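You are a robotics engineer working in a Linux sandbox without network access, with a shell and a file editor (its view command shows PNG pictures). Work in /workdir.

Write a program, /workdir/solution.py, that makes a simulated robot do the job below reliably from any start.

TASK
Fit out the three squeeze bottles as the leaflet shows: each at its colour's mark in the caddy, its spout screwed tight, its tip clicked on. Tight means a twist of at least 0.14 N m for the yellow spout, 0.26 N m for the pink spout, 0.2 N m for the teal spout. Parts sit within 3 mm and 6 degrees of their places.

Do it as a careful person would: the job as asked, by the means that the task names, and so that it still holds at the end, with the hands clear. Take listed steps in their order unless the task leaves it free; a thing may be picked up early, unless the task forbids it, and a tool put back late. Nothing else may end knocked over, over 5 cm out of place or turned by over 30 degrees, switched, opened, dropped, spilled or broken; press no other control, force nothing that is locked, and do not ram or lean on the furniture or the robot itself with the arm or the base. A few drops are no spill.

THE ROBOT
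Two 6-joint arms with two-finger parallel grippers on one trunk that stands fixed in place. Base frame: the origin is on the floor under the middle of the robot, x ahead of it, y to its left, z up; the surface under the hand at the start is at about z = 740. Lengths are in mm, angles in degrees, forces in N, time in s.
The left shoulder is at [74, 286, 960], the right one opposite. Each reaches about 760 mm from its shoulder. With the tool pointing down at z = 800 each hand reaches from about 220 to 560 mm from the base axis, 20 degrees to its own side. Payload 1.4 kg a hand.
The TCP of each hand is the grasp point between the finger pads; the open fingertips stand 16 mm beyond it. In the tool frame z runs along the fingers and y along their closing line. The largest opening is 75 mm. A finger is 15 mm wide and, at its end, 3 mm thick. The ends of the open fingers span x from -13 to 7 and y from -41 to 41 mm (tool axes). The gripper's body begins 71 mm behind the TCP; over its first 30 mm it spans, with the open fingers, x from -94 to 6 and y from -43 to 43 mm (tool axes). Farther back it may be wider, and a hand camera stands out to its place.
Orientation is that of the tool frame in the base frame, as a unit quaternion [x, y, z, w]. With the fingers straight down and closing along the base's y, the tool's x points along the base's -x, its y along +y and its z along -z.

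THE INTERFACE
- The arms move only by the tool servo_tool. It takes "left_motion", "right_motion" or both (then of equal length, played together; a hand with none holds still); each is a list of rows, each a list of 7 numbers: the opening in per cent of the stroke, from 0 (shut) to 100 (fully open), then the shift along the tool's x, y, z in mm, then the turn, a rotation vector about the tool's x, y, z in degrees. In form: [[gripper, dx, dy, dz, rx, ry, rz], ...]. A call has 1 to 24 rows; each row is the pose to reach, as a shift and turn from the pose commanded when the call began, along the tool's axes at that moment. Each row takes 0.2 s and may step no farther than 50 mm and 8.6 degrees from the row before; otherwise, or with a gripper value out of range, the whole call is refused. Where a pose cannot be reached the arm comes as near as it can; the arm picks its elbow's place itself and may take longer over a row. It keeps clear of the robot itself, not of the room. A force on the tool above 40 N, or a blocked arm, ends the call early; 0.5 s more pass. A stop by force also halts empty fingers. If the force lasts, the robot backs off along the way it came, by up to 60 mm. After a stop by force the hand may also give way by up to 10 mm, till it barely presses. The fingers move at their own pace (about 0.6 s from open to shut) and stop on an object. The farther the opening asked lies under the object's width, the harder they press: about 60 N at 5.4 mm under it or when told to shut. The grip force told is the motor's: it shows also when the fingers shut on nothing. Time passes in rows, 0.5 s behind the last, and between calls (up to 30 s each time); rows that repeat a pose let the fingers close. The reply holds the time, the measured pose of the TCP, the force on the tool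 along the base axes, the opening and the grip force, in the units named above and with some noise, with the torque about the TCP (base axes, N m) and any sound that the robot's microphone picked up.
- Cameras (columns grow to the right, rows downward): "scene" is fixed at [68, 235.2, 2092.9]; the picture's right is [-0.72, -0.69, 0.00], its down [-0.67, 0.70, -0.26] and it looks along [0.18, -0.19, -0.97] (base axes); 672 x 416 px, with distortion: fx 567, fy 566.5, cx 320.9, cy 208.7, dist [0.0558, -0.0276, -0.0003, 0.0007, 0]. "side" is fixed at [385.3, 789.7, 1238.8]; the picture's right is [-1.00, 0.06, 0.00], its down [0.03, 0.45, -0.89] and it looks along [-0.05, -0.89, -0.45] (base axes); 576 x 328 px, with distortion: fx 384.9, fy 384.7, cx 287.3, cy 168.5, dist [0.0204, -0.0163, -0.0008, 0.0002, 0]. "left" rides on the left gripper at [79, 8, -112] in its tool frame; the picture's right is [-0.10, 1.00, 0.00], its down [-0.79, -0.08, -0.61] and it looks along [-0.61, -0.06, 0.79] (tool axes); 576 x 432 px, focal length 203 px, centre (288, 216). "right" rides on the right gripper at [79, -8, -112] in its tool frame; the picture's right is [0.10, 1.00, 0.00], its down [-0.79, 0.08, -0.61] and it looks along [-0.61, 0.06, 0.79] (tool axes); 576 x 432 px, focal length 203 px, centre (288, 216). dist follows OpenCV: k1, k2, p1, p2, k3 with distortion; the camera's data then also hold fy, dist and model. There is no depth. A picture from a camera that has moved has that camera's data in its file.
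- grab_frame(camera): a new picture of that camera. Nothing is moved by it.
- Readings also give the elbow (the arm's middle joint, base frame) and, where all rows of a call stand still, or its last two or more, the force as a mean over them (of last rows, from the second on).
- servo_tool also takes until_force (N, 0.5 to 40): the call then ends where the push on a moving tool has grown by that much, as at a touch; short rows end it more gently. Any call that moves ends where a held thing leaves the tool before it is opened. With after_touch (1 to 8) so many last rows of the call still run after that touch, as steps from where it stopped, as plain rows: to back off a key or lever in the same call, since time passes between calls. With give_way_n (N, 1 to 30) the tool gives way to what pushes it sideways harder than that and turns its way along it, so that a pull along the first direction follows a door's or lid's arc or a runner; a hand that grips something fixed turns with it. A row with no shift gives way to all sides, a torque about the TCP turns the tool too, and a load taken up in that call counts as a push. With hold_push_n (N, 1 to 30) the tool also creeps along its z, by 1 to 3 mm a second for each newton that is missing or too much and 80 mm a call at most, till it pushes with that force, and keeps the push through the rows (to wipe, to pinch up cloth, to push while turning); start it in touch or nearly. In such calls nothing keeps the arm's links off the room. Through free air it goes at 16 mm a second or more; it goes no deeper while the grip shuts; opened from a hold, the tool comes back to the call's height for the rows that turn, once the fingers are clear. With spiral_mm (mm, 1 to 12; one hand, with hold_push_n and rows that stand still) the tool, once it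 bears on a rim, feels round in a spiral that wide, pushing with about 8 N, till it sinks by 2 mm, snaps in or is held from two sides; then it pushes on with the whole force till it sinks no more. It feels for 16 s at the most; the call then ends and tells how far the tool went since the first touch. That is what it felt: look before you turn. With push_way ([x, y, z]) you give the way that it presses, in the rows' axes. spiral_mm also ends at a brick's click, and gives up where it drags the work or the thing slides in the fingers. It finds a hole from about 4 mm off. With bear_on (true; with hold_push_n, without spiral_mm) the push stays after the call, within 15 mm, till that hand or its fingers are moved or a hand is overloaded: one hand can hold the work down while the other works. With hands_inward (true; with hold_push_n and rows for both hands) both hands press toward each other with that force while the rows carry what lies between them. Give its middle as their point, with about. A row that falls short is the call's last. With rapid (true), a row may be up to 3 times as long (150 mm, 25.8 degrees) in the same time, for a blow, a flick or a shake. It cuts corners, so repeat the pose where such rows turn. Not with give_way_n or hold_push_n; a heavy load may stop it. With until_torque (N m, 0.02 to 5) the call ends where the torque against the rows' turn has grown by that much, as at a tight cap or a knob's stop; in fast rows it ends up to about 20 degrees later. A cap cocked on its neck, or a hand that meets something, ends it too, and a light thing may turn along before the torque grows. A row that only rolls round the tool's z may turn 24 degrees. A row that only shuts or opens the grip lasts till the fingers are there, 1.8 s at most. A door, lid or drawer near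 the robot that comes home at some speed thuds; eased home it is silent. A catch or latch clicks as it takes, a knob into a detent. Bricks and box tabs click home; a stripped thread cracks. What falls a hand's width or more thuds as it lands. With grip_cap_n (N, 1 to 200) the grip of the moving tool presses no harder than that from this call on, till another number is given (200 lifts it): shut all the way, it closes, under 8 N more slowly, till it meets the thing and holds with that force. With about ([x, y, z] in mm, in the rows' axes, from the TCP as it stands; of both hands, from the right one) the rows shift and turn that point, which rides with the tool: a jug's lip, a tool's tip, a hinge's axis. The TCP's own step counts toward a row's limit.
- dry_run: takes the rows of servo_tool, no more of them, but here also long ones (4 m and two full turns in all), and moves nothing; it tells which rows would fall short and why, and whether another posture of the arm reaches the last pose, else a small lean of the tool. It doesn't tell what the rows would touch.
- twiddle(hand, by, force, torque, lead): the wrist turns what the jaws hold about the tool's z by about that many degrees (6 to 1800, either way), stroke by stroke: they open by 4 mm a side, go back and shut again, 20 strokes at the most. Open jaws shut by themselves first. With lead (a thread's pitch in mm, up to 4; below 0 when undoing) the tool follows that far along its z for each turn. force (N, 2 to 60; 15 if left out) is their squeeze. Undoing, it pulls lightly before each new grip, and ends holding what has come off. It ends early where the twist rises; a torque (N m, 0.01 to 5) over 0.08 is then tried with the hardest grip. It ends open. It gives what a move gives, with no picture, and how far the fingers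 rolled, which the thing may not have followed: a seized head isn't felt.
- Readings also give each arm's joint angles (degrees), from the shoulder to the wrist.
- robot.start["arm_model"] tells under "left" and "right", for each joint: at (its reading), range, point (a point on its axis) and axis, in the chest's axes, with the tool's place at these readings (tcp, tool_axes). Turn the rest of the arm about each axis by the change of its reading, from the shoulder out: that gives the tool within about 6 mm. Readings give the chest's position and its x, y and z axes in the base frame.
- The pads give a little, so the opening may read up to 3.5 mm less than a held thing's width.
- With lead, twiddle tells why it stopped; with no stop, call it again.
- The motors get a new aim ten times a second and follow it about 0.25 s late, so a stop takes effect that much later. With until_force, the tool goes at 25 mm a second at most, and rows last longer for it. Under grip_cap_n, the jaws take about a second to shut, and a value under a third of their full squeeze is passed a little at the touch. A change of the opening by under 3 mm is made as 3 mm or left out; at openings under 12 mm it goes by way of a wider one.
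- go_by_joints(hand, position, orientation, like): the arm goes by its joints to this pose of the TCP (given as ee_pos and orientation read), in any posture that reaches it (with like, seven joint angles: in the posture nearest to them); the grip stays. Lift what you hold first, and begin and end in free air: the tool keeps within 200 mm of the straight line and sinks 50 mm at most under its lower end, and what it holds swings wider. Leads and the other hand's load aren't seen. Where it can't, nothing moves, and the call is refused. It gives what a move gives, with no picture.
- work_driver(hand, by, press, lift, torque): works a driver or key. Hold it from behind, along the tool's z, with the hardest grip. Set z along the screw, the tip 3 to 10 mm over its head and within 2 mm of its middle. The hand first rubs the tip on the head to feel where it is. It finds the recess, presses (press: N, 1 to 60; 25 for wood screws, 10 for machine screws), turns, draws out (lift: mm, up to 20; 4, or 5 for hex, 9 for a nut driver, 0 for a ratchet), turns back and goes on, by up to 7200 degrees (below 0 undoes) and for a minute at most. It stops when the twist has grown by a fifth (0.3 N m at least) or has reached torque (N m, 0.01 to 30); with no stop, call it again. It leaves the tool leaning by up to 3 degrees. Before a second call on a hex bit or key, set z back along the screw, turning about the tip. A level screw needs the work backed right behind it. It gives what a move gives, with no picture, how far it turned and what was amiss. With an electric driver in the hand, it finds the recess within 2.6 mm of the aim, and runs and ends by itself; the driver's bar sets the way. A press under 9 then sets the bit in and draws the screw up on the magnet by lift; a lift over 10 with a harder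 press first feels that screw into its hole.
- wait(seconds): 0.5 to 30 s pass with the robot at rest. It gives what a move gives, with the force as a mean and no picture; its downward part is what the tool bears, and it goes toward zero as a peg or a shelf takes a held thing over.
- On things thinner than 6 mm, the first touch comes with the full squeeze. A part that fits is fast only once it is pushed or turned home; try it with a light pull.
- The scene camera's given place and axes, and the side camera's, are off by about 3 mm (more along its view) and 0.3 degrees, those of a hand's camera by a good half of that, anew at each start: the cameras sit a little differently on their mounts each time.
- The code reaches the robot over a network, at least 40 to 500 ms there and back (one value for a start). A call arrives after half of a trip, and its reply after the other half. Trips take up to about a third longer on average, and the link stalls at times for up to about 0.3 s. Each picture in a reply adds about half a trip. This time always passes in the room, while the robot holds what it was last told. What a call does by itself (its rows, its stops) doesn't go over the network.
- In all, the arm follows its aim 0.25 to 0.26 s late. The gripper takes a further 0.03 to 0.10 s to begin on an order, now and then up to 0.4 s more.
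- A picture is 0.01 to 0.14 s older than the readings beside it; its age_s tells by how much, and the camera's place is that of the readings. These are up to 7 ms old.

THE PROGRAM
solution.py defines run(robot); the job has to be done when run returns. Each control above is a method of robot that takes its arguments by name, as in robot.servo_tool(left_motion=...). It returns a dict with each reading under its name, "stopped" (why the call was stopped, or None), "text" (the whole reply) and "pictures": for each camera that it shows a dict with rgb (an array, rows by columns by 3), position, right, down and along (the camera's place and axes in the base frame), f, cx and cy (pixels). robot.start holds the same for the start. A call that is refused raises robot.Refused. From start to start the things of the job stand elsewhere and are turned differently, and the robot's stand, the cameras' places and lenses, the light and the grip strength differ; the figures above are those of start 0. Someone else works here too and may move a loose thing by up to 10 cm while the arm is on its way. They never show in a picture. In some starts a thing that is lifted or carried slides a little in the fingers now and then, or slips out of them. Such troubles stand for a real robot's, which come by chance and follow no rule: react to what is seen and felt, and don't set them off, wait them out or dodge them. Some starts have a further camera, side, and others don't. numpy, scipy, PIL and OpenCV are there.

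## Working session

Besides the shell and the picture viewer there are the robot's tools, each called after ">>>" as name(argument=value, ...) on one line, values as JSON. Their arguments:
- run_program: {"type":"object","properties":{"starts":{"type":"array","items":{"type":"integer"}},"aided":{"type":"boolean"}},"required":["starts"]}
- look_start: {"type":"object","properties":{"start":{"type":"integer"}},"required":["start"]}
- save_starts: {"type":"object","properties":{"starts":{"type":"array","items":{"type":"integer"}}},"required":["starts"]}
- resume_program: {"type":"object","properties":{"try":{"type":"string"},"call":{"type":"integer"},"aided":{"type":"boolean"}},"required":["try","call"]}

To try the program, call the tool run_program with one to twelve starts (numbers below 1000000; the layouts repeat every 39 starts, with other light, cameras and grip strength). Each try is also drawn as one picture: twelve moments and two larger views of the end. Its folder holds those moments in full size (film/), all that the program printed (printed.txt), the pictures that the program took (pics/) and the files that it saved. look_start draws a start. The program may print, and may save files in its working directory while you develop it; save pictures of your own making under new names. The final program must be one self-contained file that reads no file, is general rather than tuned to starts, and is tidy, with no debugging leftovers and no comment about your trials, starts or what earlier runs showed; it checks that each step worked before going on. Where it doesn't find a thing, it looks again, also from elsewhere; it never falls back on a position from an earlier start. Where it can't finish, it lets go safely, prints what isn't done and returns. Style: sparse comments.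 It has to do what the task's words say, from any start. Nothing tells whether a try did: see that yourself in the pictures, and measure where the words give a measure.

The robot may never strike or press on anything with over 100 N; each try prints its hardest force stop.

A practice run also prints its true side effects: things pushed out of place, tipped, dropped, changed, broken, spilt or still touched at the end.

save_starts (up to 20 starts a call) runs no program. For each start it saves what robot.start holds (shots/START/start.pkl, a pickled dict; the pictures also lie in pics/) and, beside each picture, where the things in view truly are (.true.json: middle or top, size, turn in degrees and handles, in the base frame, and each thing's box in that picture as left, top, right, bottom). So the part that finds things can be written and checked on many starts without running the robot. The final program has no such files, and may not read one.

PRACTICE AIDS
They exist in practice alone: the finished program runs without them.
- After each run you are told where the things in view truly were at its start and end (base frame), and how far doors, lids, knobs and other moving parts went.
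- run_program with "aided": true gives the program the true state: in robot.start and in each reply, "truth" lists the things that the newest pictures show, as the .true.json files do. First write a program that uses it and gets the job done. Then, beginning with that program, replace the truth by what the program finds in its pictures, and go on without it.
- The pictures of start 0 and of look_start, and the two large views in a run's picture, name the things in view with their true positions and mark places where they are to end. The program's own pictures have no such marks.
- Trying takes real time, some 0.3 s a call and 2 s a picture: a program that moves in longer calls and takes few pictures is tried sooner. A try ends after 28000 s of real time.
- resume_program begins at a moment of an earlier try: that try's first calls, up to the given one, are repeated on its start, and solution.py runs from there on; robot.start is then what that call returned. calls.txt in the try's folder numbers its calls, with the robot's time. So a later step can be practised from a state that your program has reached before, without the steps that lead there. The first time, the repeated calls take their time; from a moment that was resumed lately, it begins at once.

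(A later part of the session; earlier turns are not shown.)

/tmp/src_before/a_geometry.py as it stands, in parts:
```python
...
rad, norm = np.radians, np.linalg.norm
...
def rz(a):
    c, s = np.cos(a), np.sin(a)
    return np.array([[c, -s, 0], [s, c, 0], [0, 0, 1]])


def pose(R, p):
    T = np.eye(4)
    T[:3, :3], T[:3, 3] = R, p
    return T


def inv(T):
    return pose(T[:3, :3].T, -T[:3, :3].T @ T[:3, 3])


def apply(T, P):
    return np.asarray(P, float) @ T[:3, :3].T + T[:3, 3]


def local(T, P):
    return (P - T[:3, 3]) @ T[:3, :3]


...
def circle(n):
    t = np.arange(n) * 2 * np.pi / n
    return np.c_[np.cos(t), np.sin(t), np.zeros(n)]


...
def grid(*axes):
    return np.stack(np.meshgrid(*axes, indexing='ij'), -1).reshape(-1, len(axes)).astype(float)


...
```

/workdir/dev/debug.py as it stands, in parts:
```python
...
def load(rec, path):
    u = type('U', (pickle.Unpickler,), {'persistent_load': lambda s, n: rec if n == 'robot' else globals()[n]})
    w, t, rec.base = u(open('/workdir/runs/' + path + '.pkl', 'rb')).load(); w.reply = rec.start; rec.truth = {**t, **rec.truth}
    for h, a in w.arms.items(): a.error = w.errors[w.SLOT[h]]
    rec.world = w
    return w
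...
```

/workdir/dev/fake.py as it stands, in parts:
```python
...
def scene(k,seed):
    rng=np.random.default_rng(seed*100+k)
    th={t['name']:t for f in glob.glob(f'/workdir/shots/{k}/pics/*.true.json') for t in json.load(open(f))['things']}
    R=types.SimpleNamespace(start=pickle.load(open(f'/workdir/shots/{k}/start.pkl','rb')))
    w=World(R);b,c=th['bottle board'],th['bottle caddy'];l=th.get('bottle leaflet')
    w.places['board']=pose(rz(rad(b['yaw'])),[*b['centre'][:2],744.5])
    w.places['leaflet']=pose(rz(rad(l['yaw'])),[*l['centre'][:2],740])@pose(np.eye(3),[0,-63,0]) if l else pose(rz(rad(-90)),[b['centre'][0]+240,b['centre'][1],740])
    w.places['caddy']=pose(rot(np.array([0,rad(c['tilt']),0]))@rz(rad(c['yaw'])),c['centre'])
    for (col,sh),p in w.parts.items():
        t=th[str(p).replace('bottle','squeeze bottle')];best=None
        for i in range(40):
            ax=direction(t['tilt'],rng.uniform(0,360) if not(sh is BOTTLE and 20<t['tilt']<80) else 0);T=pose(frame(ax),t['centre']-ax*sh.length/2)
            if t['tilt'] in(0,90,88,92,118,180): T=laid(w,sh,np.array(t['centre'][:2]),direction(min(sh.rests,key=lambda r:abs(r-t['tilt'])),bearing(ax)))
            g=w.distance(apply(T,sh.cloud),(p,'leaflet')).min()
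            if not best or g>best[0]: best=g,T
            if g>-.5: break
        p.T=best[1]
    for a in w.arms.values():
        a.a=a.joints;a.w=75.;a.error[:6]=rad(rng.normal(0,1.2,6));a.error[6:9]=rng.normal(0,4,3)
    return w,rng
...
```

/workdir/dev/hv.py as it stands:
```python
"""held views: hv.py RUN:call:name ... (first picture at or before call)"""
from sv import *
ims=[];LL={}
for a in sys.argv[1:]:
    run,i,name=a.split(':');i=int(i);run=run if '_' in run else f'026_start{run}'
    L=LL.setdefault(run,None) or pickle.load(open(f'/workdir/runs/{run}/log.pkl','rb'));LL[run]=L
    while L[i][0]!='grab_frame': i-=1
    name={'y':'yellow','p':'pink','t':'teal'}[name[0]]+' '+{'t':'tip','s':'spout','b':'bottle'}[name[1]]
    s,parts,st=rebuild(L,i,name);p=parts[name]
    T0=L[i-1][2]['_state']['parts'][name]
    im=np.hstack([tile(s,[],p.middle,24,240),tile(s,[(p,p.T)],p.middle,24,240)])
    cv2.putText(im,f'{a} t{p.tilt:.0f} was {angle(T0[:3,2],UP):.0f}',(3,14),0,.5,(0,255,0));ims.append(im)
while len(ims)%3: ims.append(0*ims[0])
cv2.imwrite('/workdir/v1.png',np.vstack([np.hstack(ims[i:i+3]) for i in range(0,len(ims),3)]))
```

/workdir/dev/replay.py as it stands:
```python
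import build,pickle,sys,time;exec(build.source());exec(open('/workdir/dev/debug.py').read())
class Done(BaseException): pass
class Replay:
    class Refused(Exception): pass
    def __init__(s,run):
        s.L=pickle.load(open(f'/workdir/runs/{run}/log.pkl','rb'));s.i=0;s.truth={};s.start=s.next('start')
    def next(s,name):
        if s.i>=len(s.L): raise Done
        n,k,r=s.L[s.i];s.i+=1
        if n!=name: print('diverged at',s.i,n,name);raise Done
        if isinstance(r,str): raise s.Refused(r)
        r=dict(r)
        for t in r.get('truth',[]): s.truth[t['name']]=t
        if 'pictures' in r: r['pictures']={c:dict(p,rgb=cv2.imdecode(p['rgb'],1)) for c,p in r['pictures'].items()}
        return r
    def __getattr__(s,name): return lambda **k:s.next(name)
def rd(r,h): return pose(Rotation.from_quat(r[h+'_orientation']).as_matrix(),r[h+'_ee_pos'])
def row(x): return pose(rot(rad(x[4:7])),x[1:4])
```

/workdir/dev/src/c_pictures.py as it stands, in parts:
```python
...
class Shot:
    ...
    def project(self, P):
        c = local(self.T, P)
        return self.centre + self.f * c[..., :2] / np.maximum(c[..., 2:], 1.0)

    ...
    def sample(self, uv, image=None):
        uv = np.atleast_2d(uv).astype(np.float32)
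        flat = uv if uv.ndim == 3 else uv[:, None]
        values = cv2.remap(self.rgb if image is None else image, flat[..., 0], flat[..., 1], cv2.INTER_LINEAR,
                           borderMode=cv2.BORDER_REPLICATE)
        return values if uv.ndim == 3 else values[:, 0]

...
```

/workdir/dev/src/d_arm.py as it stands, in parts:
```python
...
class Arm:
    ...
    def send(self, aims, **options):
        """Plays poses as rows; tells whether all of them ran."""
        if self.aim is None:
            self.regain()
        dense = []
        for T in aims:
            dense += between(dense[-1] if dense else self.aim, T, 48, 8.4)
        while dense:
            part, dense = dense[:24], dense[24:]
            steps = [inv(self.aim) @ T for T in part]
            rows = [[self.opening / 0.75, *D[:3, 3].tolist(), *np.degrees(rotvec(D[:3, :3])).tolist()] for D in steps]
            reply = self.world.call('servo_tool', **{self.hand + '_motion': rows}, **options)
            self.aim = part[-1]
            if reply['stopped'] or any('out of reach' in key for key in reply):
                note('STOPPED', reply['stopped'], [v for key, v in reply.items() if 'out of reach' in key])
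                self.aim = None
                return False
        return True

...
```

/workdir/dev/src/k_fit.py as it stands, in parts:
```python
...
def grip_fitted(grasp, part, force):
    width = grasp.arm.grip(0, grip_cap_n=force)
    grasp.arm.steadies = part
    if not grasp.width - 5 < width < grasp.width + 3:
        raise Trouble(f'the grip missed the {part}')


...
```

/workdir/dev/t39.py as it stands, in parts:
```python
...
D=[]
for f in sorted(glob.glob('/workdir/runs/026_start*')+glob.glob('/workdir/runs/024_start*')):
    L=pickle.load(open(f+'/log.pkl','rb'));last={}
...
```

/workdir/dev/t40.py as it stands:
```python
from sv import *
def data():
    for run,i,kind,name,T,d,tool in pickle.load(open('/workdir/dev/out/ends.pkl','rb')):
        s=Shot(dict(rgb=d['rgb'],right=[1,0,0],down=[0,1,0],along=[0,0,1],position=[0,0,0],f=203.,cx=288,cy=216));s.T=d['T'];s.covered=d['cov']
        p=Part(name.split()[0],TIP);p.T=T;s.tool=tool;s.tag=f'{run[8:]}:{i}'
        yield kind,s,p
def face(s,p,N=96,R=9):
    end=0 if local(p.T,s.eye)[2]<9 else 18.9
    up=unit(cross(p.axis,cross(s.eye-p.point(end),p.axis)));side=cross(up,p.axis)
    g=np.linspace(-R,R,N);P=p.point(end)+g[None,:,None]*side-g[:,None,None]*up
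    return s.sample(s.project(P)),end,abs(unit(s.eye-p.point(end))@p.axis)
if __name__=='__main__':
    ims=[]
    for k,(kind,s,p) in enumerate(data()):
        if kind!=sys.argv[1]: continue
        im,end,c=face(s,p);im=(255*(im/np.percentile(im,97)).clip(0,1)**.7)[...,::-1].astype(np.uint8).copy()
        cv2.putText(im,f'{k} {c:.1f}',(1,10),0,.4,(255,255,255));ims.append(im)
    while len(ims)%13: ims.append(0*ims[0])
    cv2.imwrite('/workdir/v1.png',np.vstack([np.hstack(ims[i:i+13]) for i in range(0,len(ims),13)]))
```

View /workdir/v1.png

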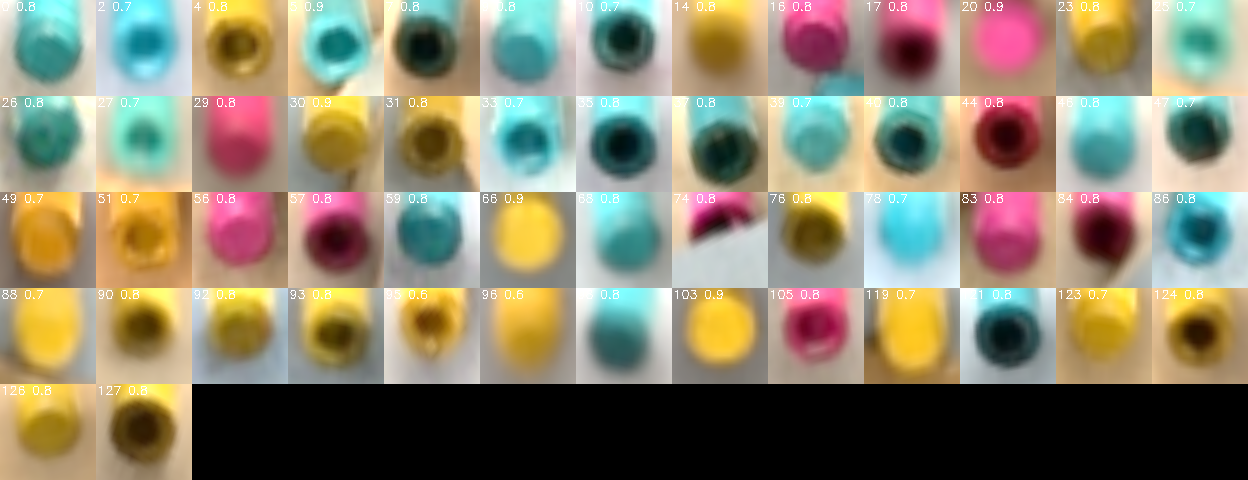

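```bash
cd /workdir/dev; cat > t41.py <<'E'
from t40 import *
OPEN={2,4,5,8,10,17,25,27,31,33,35,37,40,44,47,51,57,74,84,86,90,93,95,105,121,124,127}
def feat(s,p,r,pc,sh,raw):
    end=0 if local(p.T,s.eye)[2]<9 else 18.9
    P=grid(np.linspace(-sh,sh,5),np.linspace(-sh,sh,5),[end])[:,None]+np.vstack([circle(8)*1.2,circle(24)*r])
    v=np.log(s.sample(s.project(apply(p.T,P))).sum(2)+raw)
    return (np.percentile(v[:,8:],pc,axis=1)-v[:,:8].mean(1)).max()
D=[(k,s,p) for k,(kind,s,p) in enumerate(data()) if kind=='view' and k!=74]
res=[]
for r,pc,sh,raw in itertools.product((3.8,4.3,4.8),(5,15,30,45),(.6,1.2,1.8),(10,40)):
    f=np.array([feat(s,p,r,pc,sh,raw) for k,s,p in D]);o=np.array([k in OPEN for k,s,p in D])
    res.append((np.sort(f[o])[0]/np.sort(f[~o])[-1].clip(.005),r,pc,sh,raw,np.sort(f[o])[:5].round(2),np.sort(f[~o])[-5:].round(2),[D[i][0] for i in np.flatnonzero(~o)[np.argsort(f[~o])[-2:]]],[D[i][0] for i in np.flatnonzero(o)[np.argsort(f[o])[:2]]]))
for x in sorted(res,key=lambda x:-x[0])[:12]: print(*x)
E
python t41.py; python t40.py held
```

```text
0.5909989 3.8 45 1.2 40 [0.32 0.33 0.39 0.4  0.4 ] [0.17 0.17 0.18 0.31 0.54] [76, 7] [47, 51]
0.56627816 4.3 30 1.2 40 [0.32 0.34 0.42 0.42 0.43] [0.12 0.13 0.21 0.28 0.57] [76, 7] [47, 51]
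0.56334305 4.8 30 1.2 40 [0.37 0.41 0.45 0.45 0.47] [0.21 0.21 0.28 0.39 0.65] [76, 7] [51, 47]
0.56035215 4.8 15 1.2 40 [0.34 0.37 0.39 0.41 0.41] [0.15 0.15 0.26 0.36 0.6 ] [76, 7] [51, 47]
0.5600689 4.8 45 1.2 40 [0.39 0.5  0.52 0.52 0.52] [0.32 0.35 0.35 0.55 0.7 ] [76, 7] [51, 25]
0.55814826 4.3 30 1.8 40 [0.32 0.33 0.42 0.43 0.43] [0.16 0.2  0.22 0.29 0.57] [76, 7] [51, 47]
0.5497299 4.3 45 1.2 40 [0.35 0.41 0.45 0.46 0.46] [0.24 0.25 0.25 0.4  0.63] [76, 7] [51, 47]
0.5398978 3.8 30 1.8 40 [0.25 0.26 0.35 0.37 0.38] [0.09 0.12 0.13 0.22 0.46] [76, 7] [47, 51]
0.53982097 4.3 45 0.6 40 [0.32 0.32 0.34 0.4  0.41] [0.17 0.19 0.23 0.32 0.59] [76, 7] [51, 105]
0.5381105 4.8 45 0.6 40 [0.36 0.4  0.42 0.46 0.49] [0.25 0.26 0.3  0.5  0.67] [76, 7] [51, 95]
0.5363674 4.8 5 1.8 40 [0.3  0.33 0.35 0.36 0.37] [0.12 0.15 0.22 0.32 0.55] [76, 7] [51, 105]
0.5343114 4.8 15 1.8 40 [0.32 0.38 0.4  0.42 0.43] [0.15 0.22 0.25 0.33 0.59] [76, 7] [51, 47]
```

View /workdir/v1.png

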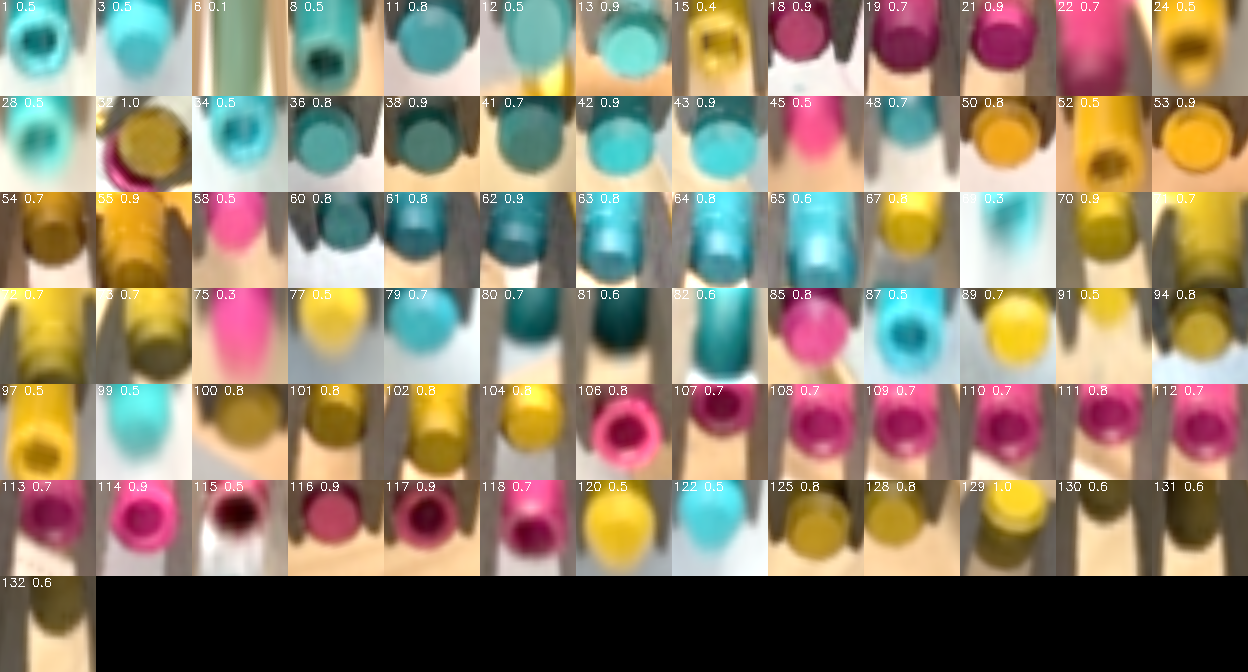

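```bash
cd /workdir/dev; cat > t42.py <<'E'
from sv import *
import glob
# tool pose at the grip against the true tip
for f in sorted(glob.glob('/workdir/runs/026_start*')):
    L=pickle.load(open(f+'/log.pkl','rb'));out=[];tr={}
    for i,(n,k,r) in enumerate(L[:-8]):
        if isinstance(r,str): continue
        for t in r.get('truth',[]): tr[t['name']]=t
        if n=='servo_tool' and k.get('grip_cap_n')==30:
            h='left' if 'left_motion' in k else 'right';st=r['_state'];T=st['tools'][h]
            name=min((p for p in st['parts'] if 'tip' in p),key=lambda p:norm(st['parts'][p][:3,3]-T[:3,3]))
            b=tr['bottle board'];B=st['places']['board'];G=pose(rz(rad(b['yaw'])),b['centre']);G=G if G[:3,0]@B[:3,0]>0 else G@pose(rz(np.pi),[0,0,0]);G=G@inv(B);G[2,3]=0
            j=next(j for j in range(i+1,i+8) if L[j][0]=='grab_frame');t2={t['name']:t for t in L[j][2]['truth']}.get(name)
            a=local(G@T,np.array(tr[name]['centre']));c=local(G@L[j][2]['_state']['tools'][h],np.array(t2['centre'])) if t2 else None
            tips=apply(T,[[6.5,0,15.5],[-3,0,15.5]])[:,2].min()-(tr[name]['centre'][2]-(6.2 if tr[name]['tilt']>45 and tr[name]['tilt']<135 else 9.4))
            out.append(f"{i}{h[0]} w{r[h+'_gripper_width']} gap{tips:.1f} {a.round().astype(int)}>{c if c is None else c.round().astype(int)}".replace('[ ','[').replace('  ',' '))
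    print(f[-7:],' | '.join(out[:7]))
E
python t42.py; python hv.py 14:62:tt 14:64:tt 14:66:tt 14:369:pt 14:371:pt 14:373:pt 10:39:yt 10:36:yt 14:105:tt; sed -n '60,70p;368,378p' ../runs/026_start14/calls.txt | cut -c1-40 | paste -sd' '
```

```text
_start1 39l w11.8 gap1.4 [6 -1 11]>[5 0 9] | 260l w11.8 gap1.2 [2 0 12]>[2 0 11] | 363l w11.8 gap0.3 [2 -1 12]>[1 -1 12]
start10 37r w11.6 gap3.6 [-7 0 12]>[-6 0 13] | 277r w11.9 gap-0.2 [-1 3 12]>[-2 0 12] | 301r w12.2 gap2.2 [1 0 9]>[0 1 8] | 370r w12.2 gap5.2 [0 -2 12]>[0 -1 11]
start14 39l w12.2 gap1.1 [5 -1 11]>[5 0 9] | 66r w11.4 gap3.1 [3 1 12]>[3 2 72] | 104l w12.2 gap-0.6 [2 0 9]>[2 1 9]
start19 45l w11.8 gap-0.8 [3 -2 8]>[3 1 8] | 67l w12.0 gap-0.7 [3 1 9]>[3 1 9] | 280r w11.8 gap1.4 [1 1 13]>[1 -1 12] | 332r w12.0 gap1.1 [2 1 13]>[2 -1 12] | 387l w11.0 gap3.6 [3 -1 14]>[4 0 13]
start20 41r w11.9 gap2.6 [-1 0 12]>[-1 1 11] | 94r w11.9 gap1.1 [-8 0 13]>[-8 0 13] | 271l w11.9 gap0.1 [0 0 12]>[0 0 12] | 314l w11.9 gap-0.7 [5 0 9]>[5 -1 8] | 334l w12.2 gap0.4 [-6 -2 10]>[-6 -2 9] | 354l w11.9 gap1.2 [5 0 11]>[4 0 10] | 372l w11.9 gap3.0 [0 -1 10]>[-1 -1 9]
start21 44r w12.2 gap1.4 [-1 1 11]>[-3 -1 9] | 289r w11.8 gap1.6 [-4 -2 15]>[-3 0 15] | 310r w11.8 gap0.9 [1 -1 8]>[1 -1 8]
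start23 34r w12.2 gap4.1 [0 0 10]>[-1 0 9] | 57r w12.2 gap-0.2 [1 0 10]>[0 -1 10] | 276l w11.9 gap4.0 [1 1 11]>[0 2 10]
_start4 42r w12.2 gap3.1 [1 -1 13]>[-1 0 13] | 69r w12.2 gap0.8 [-2 1 10]>[-2 0 10] | 295r w12.2 gap-0.1 [1 1 11]>[3 0 10] | 313r w12.0 gap1.6 [-1 1 11]>[-2 1 11]
_start5 44r w11.8 gap4.8 [2 0 16]>[0 -1 14] | 68r w12.2 gap0.2 [4 -1 10]>[4 -1 9] | 335r w11.6 gap3.6 [1 -2 15]>[3 0 14] | 352r w11.8 gap1.1 [1 -1 13]>[1 -1 12] | 400r w12.2 gap0.6 [-5 0 10]>[-5 0 9] | 452r w12.0 gap1.0 [1 -1 13]>[1 0 12]
_start6 112r w12.0 gap0.5 [5 -3 10]>[5 -2 9] | 138l w11.6 gap0.9 [4 0 10]>[5 0 10] | 346l w12.2 gap2.1 [-1 -1 15]>[-1 1 15] | 372r w12.0 gap5.5 [2 0 12]>[1 1 11]
_start8 34r w11.8 gap3.7 [-1 -1 10]>[0 -1 10] | 243r w11.9 gap1.0 [0 -1 13]>[0 0 13] | 264r w12.0 gap2.2 [3 1 9]>[2 0 8] | 282r w11.9 gap3.4 [4 2 10]>[4 1 10] | 508r w11.8 gap2.5 [0 -1 9]>[0 0 9] | 565r w12.2 gap2.0 [3 -1 9]>[3 1 9] | 590r w11.8 gap1.9 [-2 2 16]>[-3 1 16]
_start9 34r w12.2 gap-0.0 [0 1 9]>[0 1 9] | 78r w12.0 gap1.2 [-3 0 11]>[-1 1 11] | 288l w12.0 gap1.4 [-2 0 13]>[-1 0 12] | 343r w12.0 gap3.9 [-1 2 16]>[-2 2 15] | 406l w11.2 gap3.1 [-2 -1 15]>[-4 -1 13] | 427l w11.2 gap2.9 [-4 1 15]>[-4 0 14] | 448l w11.4 gap1.9 [-4 -2 14]>[-5 0 13]
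60 152.5 s grab_frame 61 154.5 s servo_tool 62 155.9 s servo_tool 63 157.1 s servo_tool 64 158.3 s servo_tool 65 159.5 s servo_tool 66 161.5 s servo_tool 67 162.9 s servo_tool 68 163.8 s go_by_joints 69 164.8 s servo_tool 70 166.0 s servo_tool 368 764.9 s grab_frame 369 766.4 s servo_tool 370 768.2 s servo_tool 371 769.6 s servo_tool 372 771.0 s servo_tool 373 773.0 s servo_tool 374 774.3 s servo_tool 375 775.0 s go_by_joints 376 776.0 s servo_tool 377 777.2 s servo_tool 378 779.8 s servo_tool
```

View /workdir/v1.png

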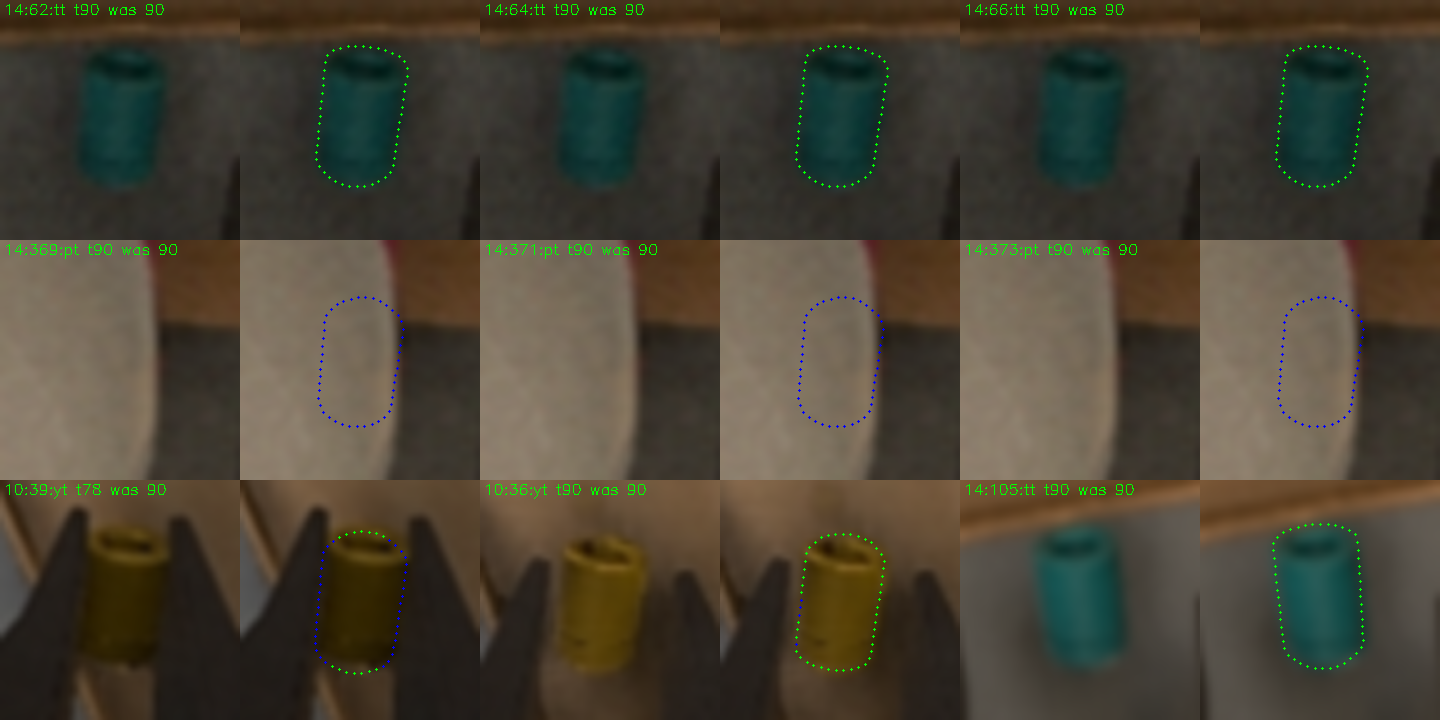

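```bash
cd /workdir/dev; ls; ls src; wc src/*; cat build.py; cat ed.py; cat n.sh
```

```text
a.png
build.py
cal.pkl
debug.py
e1.py
e2.py
e3.py
e4.py
e5.py
e6.py
e7.py
e_common.py
ed.py
fake.py
hv.py
i_handle_old.py
kin.py
lm.py
lv.py
lv2.py
mv.py
n.sh
out
ov.py
p1.py
p2.py
p3.py
pm.py
redump.py
rel.py
replay.py
restate.py
rv.py
src
src_old1
src_old2
src_old3
sv.py
t0.py
t1.py
t10.py
t11.py
t12.py
t13.py
t14.py
t15.py
t16.py
t17.py
t18.py
t19.py
t2.py
t20.py
t21.py
t22.py
t23.py
t24.py
t25.py
t26.py
t27.py
t28.py
t29.py
t3.py
t30.py
t31.py
t32.py
t33.py
t34.py
t35.py
t36.py
t37.py
t38.py
t39.py
t4.py
t40.py
t41.py
t42.py
t5.py
t6.py
t7.py
t8.py
t9.py
v0.py
x1.py
x2.py
x3.py
x_base.py
a_geometry.py
b_shapes.py
c_pictures.py
d_arm.py
e_world.py
f_parts.py
g_survey.py
h_plan.py
i_station.py
j_handle.py
k_fit.py
l_run.py
   202    845   5705 src/a_geometry.py
   159    873   6638 src/b_shapes.py
   285   1979  14863 src/c_pictures.py
   267   1619  12769 src/d_arm.py
   358   2153  18164 src/e_world.py
   145    938   7379 src/f_parts.py
   101    508   4281 src/g_survey.py
   210   1455  11087 src/h_plan.py
   170   1129   9007 src/i_station.py
   215   1222   9801 src/j_handle.py
   330   2078  16912 src/k_fit.py
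   138    553   5263 src/l_run.py
  2580  15352 121869 total
import glob,sys
def source(upto='z'):
    return ''.join(open(f).read() for f in sorted(glob.glob('/workdir/dev/src/*.py')) if f.split('/')[-1][0]<=upto)
if __name__=='__main__':
    s=source()+''.join('\n\n'+open('/workdir/dev/'+f).read() for f in sys.argv[1:])
    open('/workdir/solution.py','w').write(s); compile(s,'solution.py','exec'); print(len(s.splitlines()),'lines')
def sub(p,a,b):
    p=p if '/' in p else '/workdir/dev/src/'+p
    s=open(p).read(); assert s.count(a)>=1,(p,a); open(p,'w').write(s.replace(a,b))
def between(p,a,b,new):
    """Replaces from the start of a up to (not including) b."""
    p=p if '/' in p else '/workdir/dev/src/'+p
    s=open(p).read(); i=s.index(a); j=s.index(b,i+1) if b else len(s); open(p,'w').write(s[:i]+new+s[j:])
#!/bin/bash
# n.sh RUN [from-pattern] [lines] ; X = further lines to leave out
f=/workdir/runs/$1/notes.txt
grep -v "^   cand\|^station\|^  File\|^    \|^Trace\|^  shares\|^  check\|^  caddy check\|^SURVEY\|^DUMP${X:+\|$X}" $f | sed 's/np.float64//g; s/np.int64//g; s/  */ /g; s/\[ /[/g; s/ \]/]/g; s/\.0,/,/g; s/\.0\]/]/g; s/\. / /g; s/\.\]/]/g; s/yellow /y/g; s/pink /p/g; s/teal /t/g' | if [ -n "$2" ]; then grep -m1 -A${3:-20} "$2"; else tail -n ${3:-12}; fi | cut -c1-${W:-170}
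```

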